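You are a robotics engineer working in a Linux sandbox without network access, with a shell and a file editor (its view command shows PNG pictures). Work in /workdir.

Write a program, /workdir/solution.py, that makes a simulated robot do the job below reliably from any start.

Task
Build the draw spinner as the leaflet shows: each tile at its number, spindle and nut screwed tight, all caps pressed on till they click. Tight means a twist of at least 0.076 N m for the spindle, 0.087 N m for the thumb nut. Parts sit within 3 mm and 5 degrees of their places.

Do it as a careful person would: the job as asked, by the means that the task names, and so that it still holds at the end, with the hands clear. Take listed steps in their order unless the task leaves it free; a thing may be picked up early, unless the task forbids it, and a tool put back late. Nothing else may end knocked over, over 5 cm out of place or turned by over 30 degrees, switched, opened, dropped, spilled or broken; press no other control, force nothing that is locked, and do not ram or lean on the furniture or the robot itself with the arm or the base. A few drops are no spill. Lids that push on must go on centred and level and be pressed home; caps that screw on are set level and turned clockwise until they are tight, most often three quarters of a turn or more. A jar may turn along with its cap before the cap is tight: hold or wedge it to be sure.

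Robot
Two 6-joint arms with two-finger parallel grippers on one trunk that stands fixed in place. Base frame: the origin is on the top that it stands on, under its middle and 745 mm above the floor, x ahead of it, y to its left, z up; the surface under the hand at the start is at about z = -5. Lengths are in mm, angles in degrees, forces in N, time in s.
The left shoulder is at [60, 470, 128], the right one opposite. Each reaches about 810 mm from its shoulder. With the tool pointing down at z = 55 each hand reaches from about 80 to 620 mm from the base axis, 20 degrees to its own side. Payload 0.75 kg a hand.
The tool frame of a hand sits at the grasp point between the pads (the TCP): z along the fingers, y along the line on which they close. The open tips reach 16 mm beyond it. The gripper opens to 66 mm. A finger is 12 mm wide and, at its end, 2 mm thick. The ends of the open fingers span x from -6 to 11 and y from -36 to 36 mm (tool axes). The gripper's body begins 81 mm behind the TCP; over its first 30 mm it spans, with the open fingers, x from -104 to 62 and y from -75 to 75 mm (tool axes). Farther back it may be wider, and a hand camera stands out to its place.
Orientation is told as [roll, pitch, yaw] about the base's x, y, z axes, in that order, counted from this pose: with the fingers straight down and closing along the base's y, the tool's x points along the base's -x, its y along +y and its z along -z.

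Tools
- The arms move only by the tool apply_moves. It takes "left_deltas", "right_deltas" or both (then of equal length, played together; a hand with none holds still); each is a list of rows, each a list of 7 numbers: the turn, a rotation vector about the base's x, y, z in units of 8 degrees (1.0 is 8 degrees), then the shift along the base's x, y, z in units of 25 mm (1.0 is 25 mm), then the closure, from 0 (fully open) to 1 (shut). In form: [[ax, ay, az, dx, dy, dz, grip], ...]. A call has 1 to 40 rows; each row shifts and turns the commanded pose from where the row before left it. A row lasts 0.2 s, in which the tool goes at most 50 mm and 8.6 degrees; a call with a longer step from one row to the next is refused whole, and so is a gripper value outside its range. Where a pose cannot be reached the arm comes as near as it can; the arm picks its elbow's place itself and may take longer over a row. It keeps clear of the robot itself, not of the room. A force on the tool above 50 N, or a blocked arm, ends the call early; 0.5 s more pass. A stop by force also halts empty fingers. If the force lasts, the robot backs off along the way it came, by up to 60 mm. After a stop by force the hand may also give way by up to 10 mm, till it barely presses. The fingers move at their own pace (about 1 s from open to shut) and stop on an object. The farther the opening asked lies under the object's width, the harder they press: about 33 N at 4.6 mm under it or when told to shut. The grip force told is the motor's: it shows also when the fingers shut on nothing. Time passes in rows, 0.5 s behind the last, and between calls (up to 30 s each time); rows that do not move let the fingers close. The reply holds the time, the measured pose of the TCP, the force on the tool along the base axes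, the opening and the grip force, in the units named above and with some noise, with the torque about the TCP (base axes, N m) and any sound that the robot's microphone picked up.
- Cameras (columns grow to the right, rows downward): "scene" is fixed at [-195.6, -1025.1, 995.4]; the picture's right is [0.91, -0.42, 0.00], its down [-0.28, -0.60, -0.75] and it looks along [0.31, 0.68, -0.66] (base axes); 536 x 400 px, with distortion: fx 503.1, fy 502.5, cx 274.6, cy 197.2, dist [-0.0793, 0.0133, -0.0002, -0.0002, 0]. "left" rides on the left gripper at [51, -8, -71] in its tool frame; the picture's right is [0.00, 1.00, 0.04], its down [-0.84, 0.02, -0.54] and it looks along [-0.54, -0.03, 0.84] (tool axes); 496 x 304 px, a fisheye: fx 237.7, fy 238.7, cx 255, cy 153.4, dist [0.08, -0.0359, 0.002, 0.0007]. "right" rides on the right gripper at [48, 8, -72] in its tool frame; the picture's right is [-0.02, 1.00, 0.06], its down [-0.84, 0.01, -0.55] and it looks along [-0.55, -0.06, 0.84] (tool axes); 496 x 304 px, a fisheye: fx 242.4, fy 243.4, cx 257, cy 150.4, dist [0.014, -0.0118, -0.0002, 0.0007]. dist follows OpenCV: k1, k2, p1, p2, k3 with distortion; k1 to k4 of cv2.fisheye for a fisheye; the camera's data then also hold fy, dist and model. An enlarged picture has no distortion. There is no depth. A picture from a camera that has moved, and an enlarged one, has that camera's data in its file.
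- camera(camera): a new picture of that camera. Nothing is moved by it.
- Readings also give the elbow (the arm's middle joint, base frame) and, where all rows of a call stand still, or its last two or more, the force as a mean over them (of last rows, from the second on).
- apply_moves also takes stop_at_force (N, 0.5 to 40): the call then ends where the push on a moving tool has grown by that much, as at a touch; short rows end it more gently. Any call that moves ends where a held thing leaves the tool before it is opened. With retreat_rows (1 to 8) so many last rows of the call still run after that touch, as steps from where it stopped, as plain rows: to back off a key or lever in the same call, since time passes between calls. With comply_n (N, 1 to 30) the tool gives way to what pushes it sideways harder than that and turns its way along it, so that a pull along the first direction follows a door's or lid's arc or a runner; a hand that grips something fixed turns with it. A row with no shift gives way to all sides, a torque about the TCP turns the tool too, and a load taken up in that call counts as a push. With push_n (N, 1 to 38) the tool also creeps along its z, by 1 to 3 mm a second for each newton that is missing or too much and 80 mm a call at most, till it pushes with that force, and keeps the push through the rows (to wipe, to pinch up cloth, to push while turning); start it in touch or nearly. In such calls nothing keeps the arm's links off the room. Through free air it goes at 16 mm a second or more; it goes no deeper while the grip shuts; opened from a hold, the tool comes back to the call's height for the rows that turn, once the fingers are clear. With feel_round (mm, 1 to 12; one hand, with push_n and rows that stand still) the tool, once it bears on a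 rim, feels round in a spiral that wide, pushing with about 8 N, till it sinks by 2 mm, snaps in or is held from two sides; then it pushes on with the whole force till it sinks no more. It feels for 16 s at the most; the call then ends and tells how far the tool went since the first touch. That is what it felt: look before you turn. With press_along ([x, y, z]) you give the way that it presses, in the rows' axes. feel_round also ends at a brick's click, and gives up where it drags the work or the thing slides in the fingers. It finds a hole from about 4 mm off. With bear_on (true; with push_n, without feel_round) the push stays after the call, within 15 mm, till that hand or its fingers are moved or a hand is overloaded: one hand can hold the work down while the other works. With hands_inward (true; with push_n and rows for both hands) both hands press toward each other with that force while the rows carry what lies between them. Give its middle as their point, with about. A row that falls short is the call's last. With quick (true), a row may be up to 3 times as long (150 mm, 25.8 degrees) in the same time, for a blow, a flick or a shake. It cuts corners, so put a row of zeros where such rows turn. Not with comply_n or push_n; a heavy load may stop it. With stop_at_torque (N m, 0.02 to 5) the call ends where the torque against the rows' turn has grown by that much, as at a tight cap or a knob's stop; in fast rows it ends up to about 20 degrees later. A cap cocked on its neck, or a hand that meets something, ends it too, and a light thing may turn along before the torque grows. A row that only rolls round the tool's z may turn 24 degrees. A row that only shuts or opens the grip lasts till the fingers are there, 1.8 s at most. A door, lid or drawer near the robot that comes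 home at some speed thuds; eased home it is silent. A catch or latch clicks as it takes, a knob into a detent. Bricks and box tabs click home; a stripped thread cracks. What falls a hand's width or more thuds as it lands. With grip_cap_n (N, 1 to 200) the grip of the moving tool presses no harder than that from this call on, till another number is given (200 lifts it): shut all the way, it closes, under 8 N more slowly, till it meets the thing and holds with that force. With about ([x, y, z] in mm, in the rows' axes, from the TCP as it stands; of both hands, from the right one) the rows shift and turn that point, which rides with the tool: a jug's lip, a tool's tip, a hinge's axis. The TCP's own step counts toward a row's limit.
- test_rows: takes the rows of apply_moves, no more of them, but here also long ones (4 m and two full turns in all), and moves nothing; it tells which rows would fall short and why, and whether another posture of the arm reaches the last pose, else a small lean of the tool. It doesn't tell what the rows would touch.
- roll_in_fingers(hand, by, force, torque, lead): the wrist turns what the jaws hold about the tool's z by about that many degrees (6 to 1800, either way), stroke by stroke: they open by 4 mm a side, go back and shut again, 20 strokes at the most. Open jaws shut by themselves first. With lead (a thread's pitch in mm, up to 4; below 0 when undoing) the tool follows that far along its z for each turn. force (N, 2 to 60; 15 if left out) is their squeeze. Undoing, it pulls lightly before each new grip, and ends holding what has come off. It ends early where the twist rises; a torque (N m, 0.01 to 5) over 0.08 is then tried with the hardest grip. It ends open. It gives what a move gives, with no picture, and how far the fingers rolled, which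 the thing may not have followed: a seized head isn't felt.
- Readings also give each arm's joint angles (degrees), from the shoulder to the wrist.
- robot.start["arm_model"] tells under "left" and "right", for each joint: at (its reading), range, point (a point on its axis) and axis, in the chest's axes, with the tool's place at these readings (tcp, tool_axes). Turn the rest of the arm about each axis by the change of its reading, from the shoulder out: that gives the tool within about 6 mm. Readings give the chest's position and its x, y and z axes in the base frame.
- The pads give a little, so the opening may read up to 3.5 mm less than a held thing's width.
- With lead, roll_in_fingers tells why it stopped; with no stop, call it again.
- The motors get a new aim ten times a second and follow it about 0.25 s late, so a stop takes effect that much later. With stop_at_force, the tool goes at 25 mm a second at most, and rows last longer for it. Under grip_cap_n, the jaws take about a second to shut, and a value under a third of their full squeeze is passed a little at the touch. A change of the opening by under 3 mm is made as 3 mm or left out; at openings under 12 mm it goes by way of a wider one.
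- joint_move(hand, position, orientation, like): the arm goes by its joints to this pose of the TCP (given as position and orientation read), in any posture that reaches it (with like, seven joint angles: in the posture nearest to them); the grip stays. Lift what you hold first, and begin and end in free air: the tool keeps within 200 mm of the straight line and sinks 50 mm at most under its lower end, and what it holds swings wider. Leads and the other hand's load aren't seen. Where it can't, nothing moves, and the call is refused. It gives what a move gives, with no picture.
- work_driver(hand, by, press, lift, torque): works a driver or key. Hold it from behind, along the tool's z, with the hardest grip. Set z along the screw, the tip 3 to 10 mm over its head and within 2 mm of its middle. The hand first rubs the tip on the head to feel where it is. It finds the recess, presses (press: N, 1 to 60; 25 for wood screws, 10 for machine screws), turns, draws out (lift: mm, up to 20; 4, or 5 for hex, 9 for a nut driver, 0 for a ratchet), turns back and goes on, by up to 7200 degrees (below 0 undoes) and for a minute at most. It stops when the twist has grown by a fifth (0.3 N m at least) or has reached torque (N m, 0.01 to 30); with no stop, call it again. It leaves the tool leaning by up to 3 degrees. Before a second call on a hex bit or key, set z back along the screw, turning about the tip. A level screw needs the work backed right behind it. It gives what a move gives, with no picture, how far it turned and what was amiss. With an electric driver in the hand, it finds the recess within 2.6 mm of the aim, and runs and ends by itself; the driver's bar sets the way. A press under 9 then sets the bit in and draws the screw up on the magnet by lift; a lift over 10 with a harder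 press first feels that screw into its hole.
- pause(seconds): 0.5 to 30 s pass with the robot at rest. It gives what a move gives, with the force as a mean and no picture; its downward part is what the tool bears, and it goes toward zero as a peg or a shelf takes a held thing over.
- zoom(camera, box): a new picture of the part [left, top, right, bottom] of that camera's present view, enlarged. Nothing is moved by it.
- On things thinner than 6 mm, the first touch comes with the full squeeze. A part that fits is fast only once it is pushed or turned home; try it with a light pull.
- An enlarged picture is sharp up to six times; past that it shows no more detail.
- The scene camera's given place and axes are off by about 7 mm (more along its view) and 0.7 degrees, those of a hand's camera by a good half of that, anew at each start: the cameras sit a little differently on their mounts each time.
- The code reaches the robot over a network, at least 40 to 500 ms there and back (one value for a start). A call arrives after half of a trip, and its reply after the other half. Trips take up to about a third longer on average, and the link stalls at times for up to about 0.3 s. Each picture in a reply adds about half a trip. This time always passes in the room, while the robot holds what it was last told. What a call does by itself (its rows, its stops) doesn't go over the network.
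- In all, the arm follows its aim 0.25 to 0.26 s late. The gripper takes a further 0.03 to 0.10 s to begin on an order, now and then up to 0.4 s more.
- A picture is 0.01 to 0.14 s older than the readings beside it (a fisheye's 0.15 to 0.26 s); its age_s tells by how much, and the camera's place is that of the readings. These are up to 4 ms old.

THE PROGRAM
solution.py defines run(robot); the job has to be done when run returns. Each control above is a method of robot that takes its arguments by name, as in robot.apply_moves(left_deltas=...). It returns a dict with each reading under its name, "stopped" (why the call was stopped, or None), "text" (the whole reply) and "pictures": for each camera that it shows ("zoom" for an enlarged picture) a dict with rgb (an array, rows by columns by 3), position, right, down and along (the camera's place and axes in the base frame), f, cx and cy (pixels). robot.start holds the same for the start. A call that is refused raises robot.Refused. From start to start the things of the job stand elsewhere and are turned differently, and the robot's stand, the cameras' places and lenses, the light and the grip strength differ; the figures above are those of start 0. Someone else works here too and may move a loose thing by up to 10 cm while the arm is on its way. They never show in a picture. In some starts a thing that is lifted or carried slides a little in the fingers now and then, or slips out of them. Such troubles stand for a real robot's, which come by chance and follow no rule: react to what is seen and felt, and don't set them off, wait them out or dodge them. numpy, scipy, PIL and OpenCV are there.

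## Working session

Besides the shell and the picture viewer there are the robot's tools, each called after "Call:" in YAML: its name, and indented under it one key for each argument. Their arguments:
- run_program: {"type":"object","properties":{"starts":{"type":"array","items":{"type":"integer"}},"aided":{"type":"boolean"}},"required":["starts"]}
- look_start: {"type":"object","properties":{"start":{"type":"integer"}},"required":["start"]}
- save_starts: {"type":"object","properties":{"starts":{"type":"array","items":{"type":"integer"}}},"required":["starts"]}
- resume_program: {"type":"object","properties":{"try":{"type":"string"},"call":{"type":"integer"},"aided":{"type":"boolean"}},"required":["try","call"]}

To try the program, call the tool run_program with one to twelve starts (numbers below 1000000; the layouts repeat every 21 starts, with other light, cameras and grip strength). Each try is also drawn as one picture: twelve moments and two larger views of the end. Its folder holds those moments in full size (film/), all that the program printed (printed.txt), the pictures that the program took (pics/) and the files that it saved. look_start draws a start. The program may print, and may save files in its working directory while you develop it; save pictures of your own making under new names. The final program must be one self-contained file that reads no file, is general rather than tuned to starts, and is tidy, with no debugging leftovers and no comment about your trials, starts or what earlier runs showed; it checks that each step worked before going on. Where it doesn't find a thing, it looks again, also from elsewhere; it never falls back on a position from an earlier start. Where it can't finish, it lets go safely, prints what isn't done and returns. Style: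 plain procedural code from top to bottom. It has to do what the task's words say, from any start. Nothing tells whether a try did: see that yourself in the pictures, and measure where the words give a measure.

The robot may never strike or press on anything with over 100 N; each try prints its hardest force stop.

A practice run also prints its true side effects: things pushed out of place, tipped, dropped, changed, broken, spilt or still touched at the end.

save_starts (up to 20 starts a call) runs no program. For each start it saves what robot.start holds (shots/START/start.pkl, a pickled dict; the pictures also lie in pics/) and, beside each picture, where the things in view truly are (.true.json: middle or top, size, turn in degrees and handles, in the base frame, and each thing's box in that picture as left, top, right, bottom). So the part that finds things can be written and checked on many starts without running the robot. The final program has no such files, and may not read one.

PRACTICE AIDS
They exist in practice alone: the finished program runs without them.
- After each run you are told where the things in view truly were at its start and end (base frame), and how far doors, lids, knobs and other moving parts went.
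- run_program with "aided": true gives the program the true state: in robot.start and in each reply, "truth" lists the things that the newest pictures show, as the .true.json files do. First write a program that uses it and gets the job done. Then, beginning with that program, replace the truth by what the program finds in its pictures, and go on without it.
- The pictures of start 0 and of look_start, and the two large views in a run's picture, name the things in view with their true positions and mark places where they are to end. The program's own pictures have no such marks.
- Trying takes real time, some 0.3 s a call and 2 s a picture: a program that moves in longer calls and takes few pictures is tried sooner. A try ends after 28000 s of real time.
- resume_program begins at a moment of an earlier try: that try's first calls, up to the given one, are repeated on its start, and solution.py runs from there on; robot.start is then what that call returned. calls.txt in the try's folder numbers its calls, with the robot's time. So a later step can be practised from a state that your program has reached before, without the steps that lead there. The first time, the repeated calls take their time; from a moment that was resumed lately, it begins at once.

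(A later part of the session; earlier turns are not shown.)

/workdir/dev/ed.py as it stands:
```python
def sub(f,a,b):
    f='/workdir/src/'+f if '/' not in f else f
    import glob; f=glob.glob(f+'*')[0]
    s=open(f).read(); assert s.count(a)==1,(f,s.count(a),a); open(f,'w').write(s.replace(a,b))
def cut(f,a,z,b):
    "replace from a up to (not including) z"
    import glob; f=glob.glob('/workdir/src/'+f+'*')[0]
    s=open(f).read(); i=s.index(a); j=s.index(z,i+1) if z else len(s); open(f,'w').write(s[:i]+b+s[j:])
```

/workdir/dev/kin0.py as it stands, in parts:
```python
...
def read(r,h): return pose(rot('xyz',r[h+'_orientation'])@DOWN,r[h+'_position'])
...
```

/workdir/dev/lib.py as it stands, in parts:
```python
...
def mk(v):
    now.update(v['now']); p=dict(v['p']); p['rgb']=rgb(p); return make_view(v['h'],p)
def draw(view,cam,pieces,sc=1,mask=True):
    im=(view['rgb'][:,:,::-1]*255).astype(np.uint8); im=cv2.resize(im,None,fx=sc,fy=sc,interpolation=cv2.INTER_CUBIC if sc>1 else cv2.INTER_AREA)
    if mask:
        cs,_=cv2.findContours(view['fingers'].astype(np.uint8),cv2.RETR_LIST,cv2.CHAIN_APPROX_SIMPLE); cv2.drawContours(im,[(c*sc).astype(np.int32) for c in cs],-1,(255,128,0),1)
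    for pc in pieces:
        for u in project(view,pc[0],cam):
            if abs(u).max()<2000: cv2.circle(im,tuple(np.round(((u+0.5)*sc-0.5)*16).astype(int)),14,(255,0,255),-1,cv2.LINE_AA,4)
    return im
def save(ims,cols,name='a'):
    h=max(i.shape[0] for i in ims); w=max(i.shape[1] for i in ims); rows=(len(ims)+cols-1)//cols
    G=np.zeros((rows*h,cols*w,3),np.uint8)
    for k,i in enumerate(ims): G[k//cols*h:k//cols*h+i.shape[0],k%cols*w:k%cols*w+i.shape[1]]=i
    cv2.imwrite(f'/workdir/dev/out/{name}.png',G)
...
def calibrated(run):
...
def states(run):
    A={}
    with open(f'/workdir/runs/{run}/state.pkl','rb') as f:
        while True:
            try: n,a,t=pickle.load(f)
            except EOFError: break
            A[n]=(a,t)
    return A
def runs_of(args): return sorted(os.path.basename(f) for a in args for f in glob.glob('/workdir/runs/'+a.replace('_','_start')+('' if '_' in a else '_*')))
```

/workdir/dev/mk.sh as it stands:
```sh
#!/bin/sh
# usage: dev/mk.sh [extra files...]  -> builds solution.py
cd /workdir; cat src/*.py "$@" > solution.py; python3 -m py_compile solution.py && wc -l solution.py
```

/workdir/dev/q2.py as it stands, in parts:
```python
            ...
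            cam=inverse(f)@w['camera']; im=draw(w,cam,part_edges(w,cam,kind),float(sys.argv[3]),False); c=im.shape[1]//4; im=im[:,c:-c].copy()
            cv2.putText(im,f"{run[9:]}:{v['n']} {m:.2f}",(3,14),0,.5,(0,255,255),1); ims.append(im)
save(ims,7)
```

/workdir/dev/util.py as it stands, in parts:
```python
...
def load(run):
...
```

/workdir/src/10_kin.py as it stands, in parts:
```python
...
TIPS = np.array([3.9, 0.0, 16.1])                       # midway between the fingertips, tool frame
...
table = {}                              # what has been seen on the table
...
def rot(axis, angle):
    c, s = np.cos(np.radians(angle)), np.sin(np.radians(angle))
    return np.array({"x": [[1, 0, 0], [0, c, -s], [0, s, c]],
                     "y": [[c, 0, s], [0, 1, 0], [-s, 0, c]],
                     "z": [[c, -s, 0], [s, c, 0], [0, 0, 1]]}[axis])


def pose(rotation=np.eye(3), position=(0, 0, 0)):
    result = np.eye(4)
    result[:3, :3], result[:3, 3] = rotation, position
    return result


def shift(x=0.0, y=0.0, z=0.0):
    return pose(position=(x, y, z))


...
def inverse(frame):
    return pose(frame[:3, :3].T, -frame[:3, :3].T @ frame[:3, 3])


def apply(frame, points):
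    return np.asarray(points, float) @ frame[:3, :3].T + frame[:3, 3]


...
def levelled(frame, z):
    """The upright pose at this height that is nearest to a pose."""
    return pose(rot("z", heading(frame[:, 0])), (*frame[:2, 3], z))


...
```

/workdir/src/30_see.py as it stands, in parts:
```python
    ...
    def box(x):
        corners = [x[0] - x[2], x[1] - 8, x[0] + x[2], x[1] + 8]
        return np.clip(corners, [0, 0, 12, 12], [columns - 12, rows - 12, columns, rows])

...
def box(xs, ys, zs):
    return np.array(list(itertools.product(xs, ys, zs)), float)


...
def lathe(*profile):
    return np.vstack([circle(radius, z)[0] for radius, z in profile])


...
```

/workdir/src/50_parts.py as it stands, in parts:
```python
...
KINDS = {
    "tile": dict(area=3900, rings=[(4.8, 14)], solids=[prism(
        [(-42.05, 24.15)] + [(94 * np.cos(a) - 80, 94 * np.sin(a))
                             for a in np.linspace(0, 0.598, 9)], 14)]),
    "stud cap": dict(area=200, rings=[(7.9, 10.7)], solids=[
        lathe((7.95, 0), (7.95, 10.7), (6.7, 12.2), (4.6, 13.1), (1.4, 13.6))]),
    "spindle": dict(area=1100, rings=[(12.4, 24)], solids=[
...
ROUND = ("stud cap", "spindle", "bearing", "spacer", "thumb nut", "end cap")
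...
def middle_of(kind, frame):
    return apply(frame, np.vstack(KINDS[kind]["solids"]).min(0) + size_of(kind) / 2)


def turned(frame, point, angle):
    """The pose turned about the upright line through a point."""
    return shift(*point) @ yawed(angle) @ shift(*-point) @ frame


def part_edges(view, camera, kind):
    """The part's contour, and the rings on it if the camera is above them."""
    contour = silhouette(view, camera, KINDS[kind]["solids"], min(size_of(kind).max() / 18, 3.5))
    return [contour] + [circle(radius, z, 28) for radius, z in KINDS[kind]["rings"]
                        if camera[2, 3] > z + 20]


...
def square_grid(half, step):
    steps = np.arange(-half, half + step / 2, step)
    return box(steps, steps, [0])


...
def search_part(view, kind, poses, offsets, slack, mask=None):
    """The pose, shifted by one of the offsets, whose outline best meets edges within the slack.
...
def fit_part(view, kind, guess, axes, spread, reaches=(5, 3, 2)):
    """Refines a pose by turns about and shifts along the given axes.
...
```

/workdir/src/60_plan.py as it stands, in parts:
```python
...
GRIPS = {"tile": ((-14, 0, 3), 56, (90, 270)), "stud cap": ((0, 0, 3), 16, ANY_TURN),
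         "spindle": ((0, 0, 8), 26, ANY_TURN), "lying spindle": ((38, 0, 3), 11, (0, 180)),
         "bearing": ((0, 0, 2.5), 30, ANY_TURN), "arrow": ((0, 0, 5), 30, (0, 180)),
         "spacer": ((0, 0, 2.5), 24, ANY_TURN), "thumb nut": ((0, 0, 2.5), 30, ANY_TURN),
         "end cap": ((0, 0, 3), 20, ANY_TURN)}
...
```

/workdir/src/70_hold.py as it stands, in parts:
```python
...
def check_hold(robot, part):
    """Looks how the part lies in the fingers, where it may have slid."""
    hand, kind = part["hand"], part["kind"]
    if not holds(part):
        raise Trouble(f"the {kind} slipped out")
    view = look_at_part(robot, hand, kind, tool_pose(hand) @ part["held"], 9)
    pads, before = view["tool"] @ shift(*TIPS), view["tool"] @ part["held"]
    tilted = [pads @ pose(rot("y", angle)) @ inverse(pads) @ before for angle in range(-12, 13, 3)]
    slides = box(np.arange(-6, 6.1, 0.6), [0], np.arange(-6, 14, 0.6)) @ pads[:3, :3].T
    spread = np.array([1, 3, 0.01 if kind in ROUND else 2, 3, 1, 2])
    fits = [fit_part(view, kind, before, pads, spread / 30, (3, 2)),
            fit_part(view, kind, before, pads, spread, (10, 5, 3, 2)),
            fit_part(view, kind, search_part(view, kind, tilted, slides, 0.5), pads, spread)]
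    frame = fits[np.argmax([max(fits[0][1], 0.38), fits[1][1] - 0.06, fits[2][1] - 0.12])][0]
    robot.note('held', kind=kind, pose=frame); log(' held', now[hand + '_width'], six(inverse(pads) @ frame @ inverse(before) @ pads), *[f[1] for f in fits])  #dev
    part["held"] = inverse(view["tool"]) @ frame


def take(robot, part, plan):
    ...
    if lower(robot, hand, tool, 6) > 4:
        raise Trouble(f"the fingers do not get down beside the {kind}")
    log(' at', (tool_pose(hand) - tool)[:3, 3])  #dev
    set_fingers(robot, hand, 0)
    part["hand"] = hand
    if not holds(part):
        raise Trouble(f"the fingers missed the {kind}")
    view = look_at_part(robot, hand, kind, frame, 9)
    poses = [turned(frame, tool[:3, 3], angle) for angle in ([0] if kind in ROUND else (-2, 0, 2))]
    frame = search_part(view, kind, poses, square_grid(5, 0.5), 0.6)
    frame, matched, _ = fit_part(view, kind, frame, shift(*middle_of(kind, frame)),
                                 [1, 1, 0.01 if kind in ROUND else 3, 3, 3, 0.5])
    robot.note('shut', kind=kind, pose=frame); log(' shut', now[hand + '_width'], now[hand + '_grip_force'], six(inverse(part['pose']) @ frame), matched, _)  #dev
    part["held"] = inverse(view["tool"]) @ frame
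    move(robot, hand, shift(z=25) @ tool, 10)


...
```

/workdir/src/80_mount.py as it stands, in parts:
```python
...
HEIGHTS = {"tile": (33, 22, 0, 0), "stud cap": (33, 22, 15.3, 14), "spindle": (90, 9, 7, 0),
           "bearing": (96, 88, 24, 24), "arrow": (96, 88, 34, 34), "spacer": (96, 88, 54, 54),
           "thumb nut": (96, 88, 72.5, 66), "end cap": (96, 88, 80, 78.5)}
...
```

```bash
cd /workdir/dev && cat lib.py && cat rec.py tail.py && ls ../runs && nproc
```

```text
import glob as _g
from util import *
for _f in sorted(_g.glob('/workdir/src/*.py')): exec(compile(open(_f).read(),_f,'exec'))
class Fake:
    def __init__(s,start): s.start=start
def open_run(run):
    S,V=views(run if '/' in run else '/workdir/runs/'+run)
    for h in HANDS:
        if h in S['pictures']: S['pictures'][h]['rgb']=np.zeros((304,496,3),np.uint8)
    set_up(Fake(S)); return S,V
def mk(v):
    now.update(v['now']); p=dict(v['p']); p['rgb']=rgb(p); return make_view(v['h'],p)
def draw(view,cam,pieces,sc=1,mask=True):
    im=(view['rgb'][:,:,::-1]*255).astype(np.uint8); im=cv2.resize(im,None,fx=sc,fy=sc,interpolation=cv2.INTER_CUBIC if sc>1 else cv2.INTER_AREA)
    if mask:
        cs,_=cv2.findContours(view['fingers'].astype(np.uint8),cv2.RETR_LIST,cv2.CHAIN_APPROX_SIMPLE); cv2.drawContours(im,[(c*sc).astype(np.int32) for c in cs],-1,(255,128,0),1)
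    for pc in pieces:
        for u in project(view,pc[0],cam):
            if abs(u).max()<2000: cv2.circle(im,tuple(np.round(((u+0.5)*sc-0.5)*16).astype(int)),14,(255,0,255),-1,cv2.LINE_AA,4)
    return im
def save(ims,cols,name='a'):
    h=max(i.shape[0] for i in ims); w=max(i.shape[1] for i in ims); rows=(len(ims)+cols-1)//cols
    G=np.zeros((rows*h,cols*w,3),np.uint8)
    for k,i in enumerate(ims): G[k//cols*h:k//cols*h+i.shape[0],k%cols*w:k%cols*w+i.shape[1]]=i
    cv2.imwrite(f'/workdir/dev/out/{name}.png',G)
def six(T): return np.r_[turn_between(np.eye(4),T),T[:3,3]]
def calibrated(run):
    "opens a run with the calibration that it noted, or one made here"
    S,V=open_run(run); f=f'/workdir/dev/out/cal_{run}.pkl'; kw=None
    for n,name,k,r,t in load(run):
        if name=='note:cal': kw=k; break
    if kw is None and os.path.exists(f): kw=pickle.load(open(f,'rb'))
    if kw is None:
        for h in HANDS:
            told=arms[h]['told_mount']
            x,c=fit_outline([mk(v) for v in V if v['tag']=='fingers' and v['h']==h],finger_edges,lambda _,x:told@nudge(x),np.zeros(6),[.35]*3+[5]*3,(50,30,15,8,4,2,2)); arms[h]['mount']=told@nudge(x)
        ws=[mk(v) for v in V if v['tag']=='base']; sg=[(w,find_base(w,19)) for w in ws]; sg=[s for s in sg if s[1] is not None]; print(run,len(sg),'of',len(ws))
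        calibrate_arms(sg); kw=dict(arms={h:{k:v for k,v in arms[h].items() if k!='lens'} for h in HANDS},table=dict(table)); pickle.dump(kw,open(f,'wb'))
    for h in HANDS: arms[h].update(kw['arms'][h])
    table.update(kw['table']); table['z']=table['base'][2,3]-BASE_HEIGHT; return S,V
def resumed(run,first):
    calibrated(first); return views('/workdir/runs/'+run)[1]
def show(V,tags,sc=0.6,cols=6,lo=0,hi=1e9,dots=True):
    ims=[]
    for v in V:
        if (v['tag'] in tags or not tags) and lo<=v['n']<=hi:
            w=mk(v); n=v['note']; cam=inverse(n['pose'])@w['camera'] if n.get('pose') is not None else None
            pcs=[] if cam is None or not dots else part_edges(w,cam,n['kind']) if 'kind' in n else [label_edges(),rim_edges(cam[:3,3])]
            im=draw(w,cam,pcs,sc,dots); cv2.putText(im,f"{v['n']} {v['tag']}",(3,14),0,.5,(0,255,255),1); ims.append(im)
    save(ims,cols)

def log(*a): pass
def states(run):
    A={}
    with open(f'/workdir/runs/{run}/state.pkl','rb') as f:
        while True:
            try: n,a,t=pickle.load(f)
            except EOFError: break
            A[n]=(a,t)
    return A
def runs_of(args): return sorted(os.path.basename(f) for a in args for f in glob.glob('/workdir/runs/'+a.replace('_','_start')+('' if '_' in a else '_*')))

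# ---- development recorder (not part of the final program) ----
import pickle as _pk, time as _tm, os as _os
cv2.setNumThreads(1)
np.set_printoptions(precision=1,suppress=True,linewidth=200)
def six(T): return np.r_[turn_between(np.eye(4),T),T[:3,3]]
_N=[0]
def log(*a):
    with open('log.txt','a') as f: print(_N[0],*[round(float(x),2) if isinstance(x,(float,np.floating)) else x for x in a],file=f)
def restore(run,call):
    with open(f'/workdir/runs/{run}/state.pkl','rb') as f:
        while True:
            try: n,a,t=_pk.load(f)
            except EOFError: break
            for h in HANDS: arms[h].update(a[h])
            table.clear(); table.update(t)
            if n>=call: break
    _N[0]=call
class Rec:
    def __init__(s, robot):
        s._r=robot; s.start=robot.start; s.Refused=robot.Refused; s.t0=_tm.time(); s.first=True
        s.f=open('log.pkl','wb'); s.g=open('state.pkl','wb'); s._put('start',{},robot.start)
    def _put(s,name,kw,r):
        d=dict(r); d['pictures']={c:{k:v for k,v in p.items() if k!='rgb'} for c,p in r.get('pictures',{}).items()}
        _pk.dump((_N[0],name,kw,d,_tm.time()-s.t0),s.f); s.f.flush()
    def note(s,name,**kw):
        _pk.dump((_N[0],'note:'+name,kw,{},_tm.time()-s.t0),s.f); s.f.flush()
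    def keep(s):
        _pk.dump((_N[0],{h:{k:v for k,v in arms[h].items() if k!='lens' or s.first} for h in HANDS},table),s.g); s.g.flush(); s.first=False
    def __getattr__(s,name):
        fn=getattr(s._r,name)
        def call(**kw):
            s.keep(); _N[0]+=1
            r=fn(**kw); s._put(name,kw,r)
            if name not in('zoom','camera'):
                odd=[l for l in r['text'].split('\n') if l and not l.startswith(('time','left_','right_','chest','left joints allow','right joints allow'))]
                if odd: log('!',name,' | '.join(odd)[:400])
            return r
        return call
def truth(robot,step):
    T=robot.camera(camera='scene').get('truth') or []
    name=['','yellow','green team','red','blue','purple'][step[1]] if step[0]=='tile' else step[0]
    seat=table['base']@(place_frame(step[1])@shift(STUD_CIRCLE) if step[1] else np.eye(4))
    c=[(apply(inverse(seat),t['centre']).round(1).tolist(),t['yaw'],t['tilt']) for t in T if name in t['name']]
    return sorted(c,key=lambda c:np.hypot(*c[0][:2]))[:1]
_run=run
def run(robot):
    import traceback
    robot=Rec(robot)
    try: _run(robot)
    except Exception: log(traceback.format_exc()[-1500:]); print('CRASH')
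    robot.keep()
003_start1
004_start16
004_start3
005_start0
006_start19
006_start40
006_start61
007_start19
007_start29
008_start19
008_start29
009_start0
009_start1
009_start10
009_start11
009_start2
009_start3
009_start4
009_start5
009_start6
009_start7
009_start8
009_start9
010_start19
011_start12
011_start13
011_start14
011_start19
012_start11
012_start3
013_start11
013_start3
014_start3
015_start3
016_start3
017_start3
018_start3
019_start3
020_start3
021_start3
022_start3
023_start3
024_start3
025_start21
025_start22
025_start23
025_start24
025_start25
025_start26
025_start27
025_start28
025_start29
025_start30
025_start31
026_start42
026_start43
026_start44
026_start47
026_start48
026_start50
027_start50
028_start42
028_start50
029_start42
030_start42
031_start42
032_start42
2
```

```bash
cd /workdir/dev && cat > q5.py <<'EOF'
exec(open("lib.py").read())
import sys,collections
W=[]
for run in runs_of(['026','028']):
    S,V=calibrated(run); A=states(run)
    for v in V:
        if v['tag'] in ('close','after','shut') and v['note']['kind']=='stud cap':
            W.append((v['tag'],mk(v),v['note']['pose']))
def score(ring,prof):
    KINDS['stud cap']['rings']=ring; KINDS['stud cap']['solids']=[lathe(*prof)]
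    D=collections.defaultdict(list)
    for tag,w,p in W:
        f,m,vis=fit_part(w,'stud cap',p,shift(*middle_of('stud cap',p)),[0.2,0.2,0.01,3,3,1.2])
        D[tag].append((m,(f-p)[2,3]))
    return {k:np.mean(D[k],0).round(2).tolist() for k in D}
for z in (9.4,9.8,10.1,10.4,10.7):
  for r in (7.95,):
    print(z,r,score([(r,z)],[(7.95,0),(7.95,z),(6.7,12.2),(4.6,13.1),(1.4,13.6)]))
for prof in ([(6.5,11.8),(4.4,12.9),(1.4,13.5)],[(6.9,12),(4,13.5),(0.5,14)],[(6.9,11.5),(4,12.6),(0.5,13)],[(4,14)],[(5,13)],[(4,13)]):
    print(prof,score([(7.95,10)],[(7.95,0),(7.95,10)]+prof))
print(score([],[(7.95,0),(7.95,10.7),(6.7,12.2),(4.6,13.1),(1.4,13.6)]))
EOF
python3 q5.py; python3 - <<'EOF'
import json,glob
f=sorted(glob.glob('/workdir/shots/*/pics/*scene.true.json'))[0]
for t in json.load(open(f)) if isinstance(json.load(open(f)),list) else json.load(open(f)).get('things',[]):
    if 'cap' in t['name']: print(t)
EOF
```

```text
9.4 7.95 {'close': [0.74, 1.78], 'shut': [0.53, 0.44], 'after': [0.56, 1.43]}
9.8 7.95 {'close': [0.79, 1.54], 'shut': [0.67, 1.12], 'after': [0.61, 1.1]}
10.1 7.95 {'close': [0.81, 1.09], 'shut': [0.78, 0.92], 'after': [0.62, 0.78]}
10.4 7.95 {'close': [0.81, 0.65], 'shut': [0.81, 0.37], 'after': [0.62, 0.43]}
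10.7 7.95 {'close': [0.79, 0.27], 'shut': [0.79, -0.23], 'after': [0.61, 0.12]}
[(6.5, 11.8), (4.4, 12.9), (1.4, 13.5)] {'close': [0.83, 1.26], 'shut': [0.87, 1.31], 'after': [0.65, 0.96]}
[(6.9, 12), (4, 13.5), (0.5, 14)] {'close': [0.81, 1.23], 'shut': [0.71, 0.84], 'after': [0.63, 0.94]}
[(6.9, 11.5), (4, 12.6), (0.5, 13)] {'close': [0.82, 1.25], 'shut': [0.85, 1.27], 'after': [0.65, 0.95]}
[(4, 14)] {'close': [0.83, 1.27], 'shut': [0.88, 1.33], 'after': [0.65, 0.96]}
[(5, 13)] {'close': [0.83, 1.27], 'shut': [0.89, 1.3], 'after': [0.65, 0.96]}
[(4, 13)] {'close': [0.83, 1.27], 'shut': [0.91, 1.43], 'after': [0.65, 0.96]}
{'close': [0.77, 0.02], 'shut': [0.87, -0.24], 'after': [0.58, -0.04]}
{'name': 'brass stud cap', 'centre': [110.0, -132.0, 2.0], 'size': [16.0, 16.0, 14.0], 'yaw': -93.0, 'tilt': 0, 'foot_top_z': [-5.0, 9.0], 'box': [240, 234, 246, 242]}
{'name': 'brass stud cap', 'centre': [202.0, -231.0, 2.0], 'size': [16.0, 16.0, 14.0], 'yaw': -73.0, 'tilt': 0, 'foot_top_z': [-5.0, 9.0], 'box': [287, 248, 293, 255]}
{'name': 'brass stud cap', 'centre': [171.0, -223.0, 2.0], 'size': [16.0, 16.0, 14.0], 'yaw': 29.0, 'tilt': 0, 'foot_top_z': [-5.0, 9.0]}
{'name': 'brass stud cap', 'centre': [60.0, -315.0, 2.0], 'size': [16.0, 16.0, 14.0], 'yaw': -143.0, 'tilt': 0, 'foot_top_z': [-5.0, 9.0], 'box': [248, 290, 255, 298]}
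{'name': 'brass stud cap', 'centre': [362.0, -521.0, 2.0], 'size': [16.0, 16.0, 14.0], 'yaw': -67.0, 'tilt': 0, 'foot_top_z': [-5.0, 9.0], 'box': [401, 311, 409, 319]}
{'name': 'green end cap', 'centre': [196.0, -461.0, 4.0], 'size': [20.0, 20.0, 17.0], 'yaw': 166.0, 'tilt': 0, 'foot_top_z': [-5.0, 12.0], 'box': [326, 315, 334, 325]}
```

```bash
cd /workdir/dev && cat > q5.py <<'EOF'
exec(open("lib.py").read())
import sys,collections
W=[]
for run in runs_of(['026','028']):
    S,V=calibrated(run); A=states(run)
    for v in V:
        if v['tag'] in ('close','after','shut'):
            k=v['note']['kind']; p=v['note']['pose']
            z=table['z'] if v['tag']!='after' else table['base'][2,3]+HEIGHTS[k][2]
            W.append((v['tag'],k,mk(v),levelled(p,z)))
def score(kind):
    D=collections.defaultdict(list)
    for tag,k,w,p in W:
        if k!=kind: continue
        f,m,vis=fit_part(w,k,p,shift(*middle_of(k,p)),[0.2,0.2,0.01 if k in ROUND else 3,3,3,1.2])
        D[tag].append((m,(f-p)[2,3]))
    return {k:(np.mean(D[k],0).round(2).tolist(),np.std(D[k],0)[1].round(2)) for k in D}
for k in KINDS: print(k,score(k))
for ring,prof in (([(8,10)],[(8,0),(8,10),(4,14)]),([(7.95,10)],[(7.95,0),(7.95,10),(4,14)]),([(7.95,10),(4,14)],[(7.95,0),(7.95,10),(4,14)]),([(7.95,10)],[(7.95,0),(7.95,10),(4,13)]),([],[(7.95,0),(7.95,10),(4,13.3)])):
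    KINDS['stud cap']['rings']=ring; KINDS['stud cap']['solids']=[lathe(*prof)]
    print(ring,prof,score('stud cap'))
EOF
python3 q5.py
```

```text
tile {'close': ([0.82, -0.83], np.float64(1.1)), 'shut': ([0.82, -0.79], np.float64(1.05)), 'after': ([0.71, -0.95], np.float64(0.59))}
stud cap {'close': ([0.78, 0.31], np.float64(0.6)), 'shut': ([0.72, -0.53], np.float64(0.63)), 'after': ([0.58, 0.15], np.float64(0.47))}
spindle {'close': ([0.52, -0.4], np.float64(0.66)), 'shut': ([0.59, -0.47], np.float64(0.67)), 'after': ([0.39, -1.14], np.float64(0.19))}
bearing {'close': ([0.81, 0.08], np.float64(0.57)), 'shut': ([0.84, 0.04], np.float64(0.62)), 'after': ([0.53, -0.69], np.float64(0.29))}
arrow {'close': ([0.87, -1.02], np.float64(0.66)), 'shut': ([0.8, -0.86], np.float64(0.71)), 'after': ([0.71, -0.83], np.float64(0.26))}
spacer {'close': ([0.86, -0.25], np.float64(0.69)), 'shut': ([0.75, -0.24], np.float64(0.66)), 'after': ([0.84, 0.41], np.float64(0.39))}
thumb nut {'close': ([0.73, -0.4], np.float64(0.88)), 'shut': ([0.78, -0.3], np.float64(0.78)), 'after': ([0.33, -0.3], np.float64(0.36))}
end cap {'close': ([0.88, -0.33], np.float64(0.48)), 'shut': ([0.87, -0.77], np.float64(0.67)), 'after': ([0.89, 0.04], np.float64(0.26))}
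lying spindle {'close': ([0.43, -0.69], np.float64(0.58)), 'shut': ([0.53, -1.2], np.float64(0.63))}
[(8, 10)] [(8, 0), (8, 10), (4, 14)] {'close': ([0.82, 0.6], np.float64(0.51)), 'shut': ([0.89, 0.65], np.float64(0.55)), 'after': ([0.65, 0.53], np.float64(0.51))}
[(7.95, 10)] [(7.95, 0), (7.95, 10), (4, 14)] {'close': ([0.83, 1.21], np.float64(0.54)), 'shut': ([0.88, 1.01], np.float64(0.59)), 'after': ([0.65, 0.91], np.float64(0.73))}
[(7.95, 10), (4, 14)] [(7.95, 0), (7.95, 10), (4, 14)] {'close': ([0.67, 1.22], np.float64(0.54)), 'shut': ([0.62, 0.99], np.float64(0.63)), 'after': ([0.53, 0.93], np.float64(0.71))}
[(7.95, 10)] [(7.95, 0), (7.95, 10), (4, 13)] {'close': ([0.83, 1.21], np.float64(0.54)), 'shut': ([0.9, 1.05], np.float64(0.59)), 'after': ([0.65, 0.92], np.float64(0.73))}
[] [(7.95, 0), (7.95, 10), (4, 13.3)] {'close': ([0.79, 1.14], np.float64(0.51)), 'shut': ([0.93, 1.03], np.float64(0.59)), 'after': ([0.63, 0.91], np.float64(0.68))}
```

```bash
cd /workdir/dev && python3 - <<'EOF'
from ed import *
sub('50','''rings=[(7.9, 10.7)], solids=[
        lathe((7.95, 0), (7.95, 10.7), (6.7, 12.2), (4.6, 13.1), (1.4, 13.6))]),''','''rings=[(8.05, 10)], solids=[lathe((8.05, 0), (8.05, 10), (4, 13.8))]),''')
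EOF
cat > q6.py <<'EOF'
exec(open("lib.py").read())
import sys,collections
np.set_printoptions(precision=1,suppress=True,linewidth=200)
D=collections.defaultdict(list)
for run in runs_of(['026','028']):
    S,V=calibrated(run); A=states(run)
    for v in V:
        if v['tag']=='shut':
            k=v['note']['kind']; w=mk(v); g=apply(inverse(w['tool'])@v['note']['pose'],GRIPS[k][0])
            D[k].append(g)
for k in D:
    a=np.array(D[k]); print(k,len(a),a.mean(0),a.std(0),'\n  y',np.sort(a[:,1]))
EOF
python3 q6.py
```

```text
tile 51 [ 3.5  0.  16. ] [1.  0.1 1.4] 
  y [-0.3 -0.2 -0.2 -0.1 -0.1 -0.1 -0.1 -0.1 -0.1 -0.  -0.  -0.  -0.  -0.  -0.  -0.  -0.  -0.   0.   0.   0.   0.   0.   0.   0.   0.   0.   0.   0.   0.   0.   0.1  0.1  0.1  0.1  0.1  0.1  0.1  0.1
  0.1  0.1  0.1  0.1  0.1  0.1  0.1  0.1  0.1  0.1  0.2  0.6]
stud cap 43 [ 3.2  0.1 16.2] [0.9 0.6 1. ] 
  y [-0.3 -0.2 -0.2 -0.2 -0.2 -0.2 -0.2 -0.2 -0.1 -0.1 -0.1 -0.1 -0.1 -0.1 -0.1 -0.1 -0.1 -0.1 -0.1 -0.1 -0.1 -0.1 -0.1 -0.1 -0.1 -0.1 -0.1 -0.1 -0.  -0.  -0.  -0.  -0.   0.   0.   0.   0.   0.   0.2
  0.3  0.4  2.4  2.9]
spindle 7 [-0.  -0.  15.3] [0.9 0.2 1. ] 
  y [-0.2 -0.2 -0.2 -0.1  0.1  0.2  0.2]
bearing 8 [ 3.7 -0.  15.5] [0.8 0.  0.8] 
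  y [-0.1 -0.  -0.  -0.  -0.  -0.  -0.  -0. ]
arrow 8 [ 3.2  0.  15.4] [0.8 0.1 0.9] 
  y [-0.1 -0.1 -0.1  0.   0.   0.1  0.1  0.2]
spacer 7 [ 3.8 -0.1 16.7] [0.5 0.  0.7] 
  y [-0.1 -0.1 -0.1 -0.1 -0.1 -0.  -0. ]
thumb nut 11 [ 0.3 -0.  15.6] [1.4 0.1 0.8] 
  y [-0.2 -0.2 -0.1 -0.1 -0.  -0.   0.   0.   0.   0.1  0.1]
lying spindle 10 [ 2.9  0.  16.2] [1.1 0.2 1.4] 
  y [-0.2 -0.2 -0.2 -0.1 -0.  -0.   0.   0.2  0.3  0.5]
end cap 6 [ 3.  -0.1 16.1] [0.4 0.1 0.5] 
  y [-0.1 -0.1 -0.1 -0.1 -0.1  0. ]
```

```bash
cd /workdir/dev && python3 - <<'EOF'
from ed import *
sub('70','''    poses = [turned(frame, tool[:3, 3], angle) for angle in ([0] if kind in ROUND else (-2, 0, 2))]
    frame = search_part(view, kind, poses, square_grid(5, 0.5), 0.6)
    frame, matched, _ = fit_part(view, kind, frame, shift(*middle_of(kind, frame)),
                                 [1, 1, 0.01 if kind in ROUND else 3, 3, 3, 0.5])
''','''    pads = levelled(view["tool"] @ shift(*TIPS), frame[2, 3])
    frame = shift(*-pads[:3, 1] * apply(inverse(pads) @ frame, GRIPS[kind][0])[1]) @ frame
    poses = [turned(frame, pads[:3, 3], angle) for angle in ([0] if kind in ROUND else (-2, 0, 2))]
    frame = search_part(view, kind, poses, np.outer(np.arange(-5, 5.1, 0.5), pads[:3, 0]), 0.6)
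    frame, matched, _ = fit_part(view, kind, frame, pads,
                                 [1, 1, 0.01 if kind in ROUND else 3, 3, 0.1, 0.5])
''')
sub('70','''    spread = np.array([1, 3, 0.01 if kind in ROUND else 2, 3, 1, 2])''','''    spread = np.array([0.5, 3, 0.01 if kind in ROUND else 2, 3, 0.1, 2])''')
sub('70','''    tilted = [pads @ pose(rot("y", angle)) @ inverse(pads) @ before for angle in range(-12, 13, 3)]''','''    most = 60 if kind.endswith("cap") else 15
    tilted = [pads @ pose(rot("y", angle)) @ inverse(pads) @ before
              for angle in range(-most, most + 1, 3)]''')
EOF
cat > q4.py <<'EOF'
# offline: shut + held fits, chained.  python3 q4.py kinds scale runs
exec(open("lib.py").read())
import sys
np.set_printoptions(precision=2,suppress=True,linewidth=200)
ims=[]; M=[]; last={}
def log(*a): last['a']=a
class R:
    def note(s,*a,**k): pass
for run in runs_of(sys.argv[3:]):
    S,V=calibrated(run); A=states(run)
    for v in V:
        if v['tag'] not in ('held','shut') or not (sys.argv[1]=='all' or any(k in v['note']['kind'] for k in sys.argv[1].split(','))): continue
        if v['tag']=='shut':
            part=[p for p in A[v['n']-1][1]['parts'] if 'hand' in p][0]; view=mk(v); kind=part['kind']; frame=part['pose']
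            pads = levelled(view["tool"] @ shift(*TIPS), frame[2, 3])
            frame = shift(*-pads[:3, 1] * apply(inverse(pads) @ frame, GRIPS[kind][0])[1]) @ frame
            poses = [turned(frame, pads[:3, 3], angle) for angle in ([0] if kind in ROUND else (-2, 0, 2))]
            frame = search_part(view, kind, poses, np.outer(np.arange(-5, 5.1, 0.5), pads[:3, 0]), 0.6)
            frame, matched, _ = fit_part(view, kind, frame, pads,[1, 1, 0.01 if kind in ROUND else 3, 3, 0.1, 0.5])
            part['held']=inverse(view['tool'])@frame
        else:
            w=mk(v); look_at_part=lambda *a: w
            try: check_hold(R(),part)
            except Trouble as e: print(e)
            a=last['a']; M.append(a[3:6])
            if abs(a[2][:3]).max()>3 or abs(a[2][3:]).max()>1.2 or max(a[3:6])<0.5:
                print(run,v['n'],part['kind'],a[2].round(1),np.array(a[3:6]))
                cam=inverse(w['tool']@part['held'])@w['camera']; im=draw(w,cam,part_edges(w,cam,part['kind']),float(sys.argv[2])/w['rgb'].shape[0],False)
                cv2.putText(im,f"{run[9:]}:{v['n']}",(3,14),0,.5,(0,255,255),1); ims.append(im)
print(len(M),np.percentile(M,[5,25,50],axis=0)); save(ims,6)
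EOF
python3 q4.py cap 200 026 028
```

```text
026_start42 570 stud cap [ -0.1 -19.4   0.   -2.3  -0.   -0.5] [0.17 0.53 0.89]
026_start44 384 stud cap [-0.   6.1 -0.   0.4  0.1 -0.4] [0.43 0.7  0.66]
026_start44 971 end cap [ 0.2 -0.5  0.  -0.  -0.1  2.5] [0.   0.92 0.51]
026_start47 442 stud cap [  0.4 -57.   -0.2   2.    0.1  -6.6] [0.6  0.65 0.85]
028_start42 503 stud cap [ -0.1 -33.6   0.   -3.   -0.   -1.6] [0.2  0.38 0.93]
028_start42 563 stud cap [-0.  0. -0. -0.  0. -0.] [0.09 0.11 0.46]
028_start42 567 stud cap [-0.1 12.  -0.  -1.5 -0.1 -7.2] [0.09 0.24 0.67]
98 [[0.2  0.64 0.32]
 [0.81 0.87 0.4 ]
 [0.9  0.96 0.61]]
```

View /workdir/dev/out/a.png

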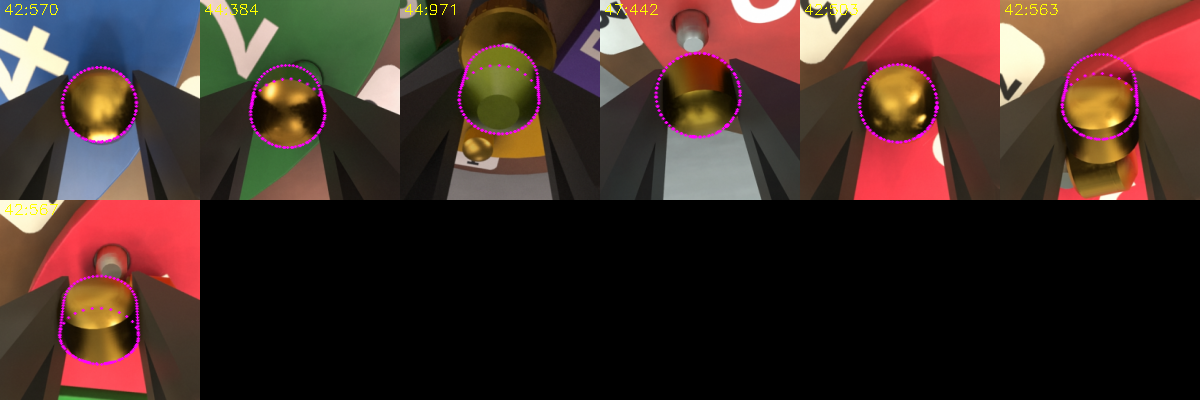

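```bash
cd /workdir/dev && python3 - <<'EOF'
from ed import *
cut('70','''    most = 60 if kind''','''    frame = fits[np''','''    spread = np.array([0.5, 3, 0.01 if kind in ROUND else 2, 3, 0.1, 2])
    fits = [fit_part(view, kind, before, pads, spread / 30, (3, 2)),
            fit_part(view, kind, before, pads, spread, (10, 5, 3, 2))]
    most = 45 if kind.endswith("cap") and max(fit[1] for fit in fits) < 0.55 else 15
    tilted = [pads @ pose(rot("y", angle)) @ inverse(pads) @ before
              for angle in range(-most, most + 1, 3)]
    slides = box(np.arange(-6, 6.1, 0.6), [0], np.arange(-4, 14, 0.6)) @ pads[:3, :3].T
    fits.append(fit_part(view, kind, search_part(view, kind, tilted, slides, 0.5), pads, spread))
''')
EOF
python3 q4.py all 200 026 028; ./mk.sh dev/rec.py dev/tail.py
```

```text
026_start42 182 tile [ 0.  -2.6 -1.6  2.6 -0.2  2.7] [0.06 0.89 0.89]
026_start42 228 tile [ 0.  -0.7  1.   5.7  0.1  1.9] [0.04 0.24 0.75]
026_start42 261 tile [0.2 0.4 0.5 4.7 0.  1.6] [0.13 0.17 0.68]
026_start42 359 tile [ 0.3 -0.9 -0.3 -1.6 -0.   4.4] [0.18 0.4  0.7 ]
026_start42 570 stud cap [ -0.  -24.7   0.   -2.7  -0.   -1.1] [0.17 0.53 0.82]
026_start42 1009 thumb nut [ -0.1 -21.3   0.   -3.1  -0.   -0.6] [0.09 0.27 0.59]
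026_start42 1028 thumb nut [-0.1  8.3  0.   0.4 -0.  -0.7] [0.42 0.74 0.75]
026_start43 624 spindle [-0.2 -3.   0.  -0.1 -0.  -0.6] [0.29 0.7  0.7 ]
026_start44 384 stud cap [-0.   6.1 -0.   0.4  0.1 -0.4] [0.43 0.7  0.72]
026_start44 686 spindle [-0.  -1.1  0.  -0.8 -0.   3.8] [0.34 0.75 0.7 ]
026_start44 807 arrow [-0.   1.3 -0.   0.5  0.   4.2] [0.32 0.63 0.62]
026_start44 971 end cap [ 0.2 -0.5  0.  -0.  -0.1  2.5] [0.   0.92 0.84]
026_start47 151 tile [-0.1  0.6 -0.3 -1.1  0.   1.6] [0.17 0.74 0.69]
026_start47 831 arrow [ 0.1 -0.7 -0.2  0.1 -0.1  2.3] [0.22 0.88 0.88]
026_start48 612 spindle [ 0.1 -2.1  0.  -1.3 -0.   1.1] [0.55 0.76 0.76]
026_start50 822 spindle [ 0.3 -3.1 -0.  -0.9  0.   0.5] [0.47 0.65 0.65]
028_start42 323 tile [-0.2  0.4 -0.5  0.2 -0.   2.7] [0.08 0.76 0.77]
028_start42 503 stud cap [ -0.1 -33.7   0.   -3.   -0.1  -1.6] [0.2  0.38 0.96]
028_start42 563 stud cap [ -0.  -19.3   0.   -1.1   0.    3.8] [0.09 0.11 0.51]
028_start42 567 stud cap [ 0. -0. -0.  0. -0.  0.] [0.33 0.25 0.28]
028_start42 581 stud cap [ 0.   0.   0.  -0.1  0.  -0. ] [0.23 0.23 0.15]
028_start42 588 stud cap [-0.  -0.  -0.  -0.1  0.  -0. ] [0.25 0.36 0.44]
028_start50 651 lying spindle [-0.1  3.1 -0.1  0.3 -0.  -1.3] [0.42 0.5  0.6 ]
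028_start50 704 spindle [ 0.1 -2.2  0.  -1.4 -0.   1.1] [0.58 0.74 0.79]
277 [[0.25 0.53 0.5 ]
 [0.64 0.71 0.65]
 [0.77 0.79 0.73]]
1797 solution.py
```

Call:
run_program:
  starts: [42,45]
  aided: true

```text
start 42: the program ran to its end; ended at 1843 s after 1046 calls; force stops 0; side effects: none; picture: runs/033_start42/film.png
truly, at the start (base frame, mm): yellow team tile middle [147.0, 90.0, 2.0], turned 39.0 degrees; green team tile middle [396.0, 376.0, 2.0], turned -73.0 degrees; red team tile middle [175.0, 331.0, 2.0], turned 67.0 degrees; blue team tile middle [498.0, 120.0, 2.0], turned 101.0 degrees; purple team tile middle [380.0, -400.0, 2.0], turned 45.0 degrees; ball bearing middle [245.0, -357.0, 0.0], turned 1.0 degrees; spinner arrow middle [327.0, 145.0, 5.0], turned -47.0 degrees; white spacer middle [115.0, -235.0, 0.0], turned -53.0 degrees; brass stud cap middle [110.0, -132.0, 2.0], turned -93.0 degrees; brass stud cap middle [202.0, -231.0, 2.0], turned -73.0 degrees; brass stud cap middle [171.0, -223.0, 2.0], turned 29.0 degrees; brass stud cap middle [60.0, -315.0, 2.0], turned -143.0 degrees; brass stud cap middle [362.0, -521.0, 2.0], turned -67.0 degrees; spindle middle [418.0, -234.0, 39.0], turned -88.0 degrees; thumb nut middle [360.0, -258.0, 1.0], turned -113.0 degrees; green end cap middle [196.0, -461.0, 4.0], turned 166.0 degrees
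truly, at the end (base frame, mm): yellow team tile middle [275.0, -95.0, 27.0], turned -88.0 degrees; green team tile middle [318.0, -32.0, 27.0], turned -160.0 degrees; red team tile middle [392.0, -53.0, 27.0], turned 128.0 degrees; blue team tile middle [395.0, -131.0, 27.0], turned 56.0 degrees; purple team tile middle [323.0, -157.0, 27.0], turned -16.0 degrees; ball bearing middle [340.0, -93.0, 49.0], turned -103.0 degrees; spinner arrow middle [346.0, -102.0, 64.0], turned -58.0 degrees; white spacer middle [340.0, -93.0, 79.0], turned -66.0 degrees; brass stud cap middle [313.0, -18.0, 41.0], turned -89.0 degrees; brass stud cap middle [404.0, -44.0, 41.0], turned 86.0 degrees; brass stud cap middle [407.0, -138.0, 41.0], turned -34.0 degrees; brass stud cap middle [319.0, -170.0, 41.0], turned 80.0 degrees; brass stud cap middle [261.0, -96.0, 41.0], turned -5.0 degrees; spindle middle [341.0, -94.0, 64.0], turned 40.0 degrees; thumb nut middle [341.0, -94.0, 92.0], turned 60.0 degrees; green end cap middle [341.0, -94.0, 108.0], turned 168.0 degrees
243 s: the left arm was stopped: stopped in row 3 (left hand): the held thing left the tool; the commanded pose is now the measured one
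274 s: the left arm was stopped: stopped in row 3 (left hand): the held thing left the tool; the commanded pose is now the measured one
The spinner is built.

start 45: the program ran to its end; ended at 1995 s after 1256 calls; force stops 0; side effects: none; picture: runs/033_start45/film.png
truly, at the start (base frame, mm): yellow team tile middle [256.0, 333.0, 1.0], turned -147.0 degrees; green team tile middle [386.0, 224.0, 1.0], turned 81.0 degrees; red team tile middle [513.0, 398.0, 1.0], turned 35.0 degrees; blue team tile middle [263.0, 437.0, 1.0], turned -48.0 degrees; purple team tile middle [493.0, 261.0, 1.0], turned 59.0 degrees; ball bearing middle [404.0, -249.0, -1.0], turned -15.0 degrees; spinner arrow middle [108.0, -283.0, 4.0], turned -166.0 degrees; white spacer middle [466.0, -171.0, -1.0], turned 174.0 degrees; brass stud cap middle [296.0, -129.0, 0.0], turned 170.0 degrees; brass stud cap middle [373.0, -196.0, 0.0], turned -94.0 degrees; brass stud cap middle [134.0, -133.0, 0.0], turned -26.0 degrees; brass stud cap middle [302.0, -311.0, 0.0], turned 161.0 degrees; brass stud cap middle [290.0, -196.0, 0.0], turned -52.0 degrees; spindle middle [418.0, -186.0, 38.0], turned -87.0 degrees; thumb nut middle [252.0, -259.0, 0.0], turned 64.0 degrees; green end cap middle [148.0, -335.0, 2.0], turned -157.0 degrees
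truly, at the end (base frame, mm): yellow team tile middle [284.0, 40.0, 26.0], turned -101.0 degrees; green team tile middle [341.0, 92.0, 26.0], turned -174.0 degrees; red team tile middle [408.0, 54.0, 26.0], turned 114.0 degrees; blue team tile middle [393.0, -22.0, 26.0], turned 43.0 degrees; purple team tile middle [315.0, -31.0, 26.0], turned -30.0 degrees; ball bearing middle [349.0, 27.0, 48.0], turned 27.0 degrees; spinner arrow middle [350.0, 35.0, 63.0], turned 78.0 degrees; white spacer middle [348.0, 26.0, 78.0], turned 161.0 degrees; brass stud cap middle [339.0, 106.0, 40.0], turned -153.0 degrees; brass stud cap middle [421.0, 60.0, 40.0], turned -151.0 degrees; brass stud cap middle [270.0, 43.0, 40.0], turned 96.0 degrees; brass stud cap middle [309.0, -43.0, 40.0], turned -140.0 degrees; brass stud cap middle [402.0, -32.0, 40.0], turned 67.0 degrees; spindle middle [348.0, 27.0, 63.0], turned 123.0 degrees; thumb nut middle [348.0, 27.0, 90.0], turned -47.0 degrees; green end cap middle [348.0, 27.0, 106.0], turned -16.0 degrees
827 s: the stud cap is no longer where it was
The spinner is built.
```

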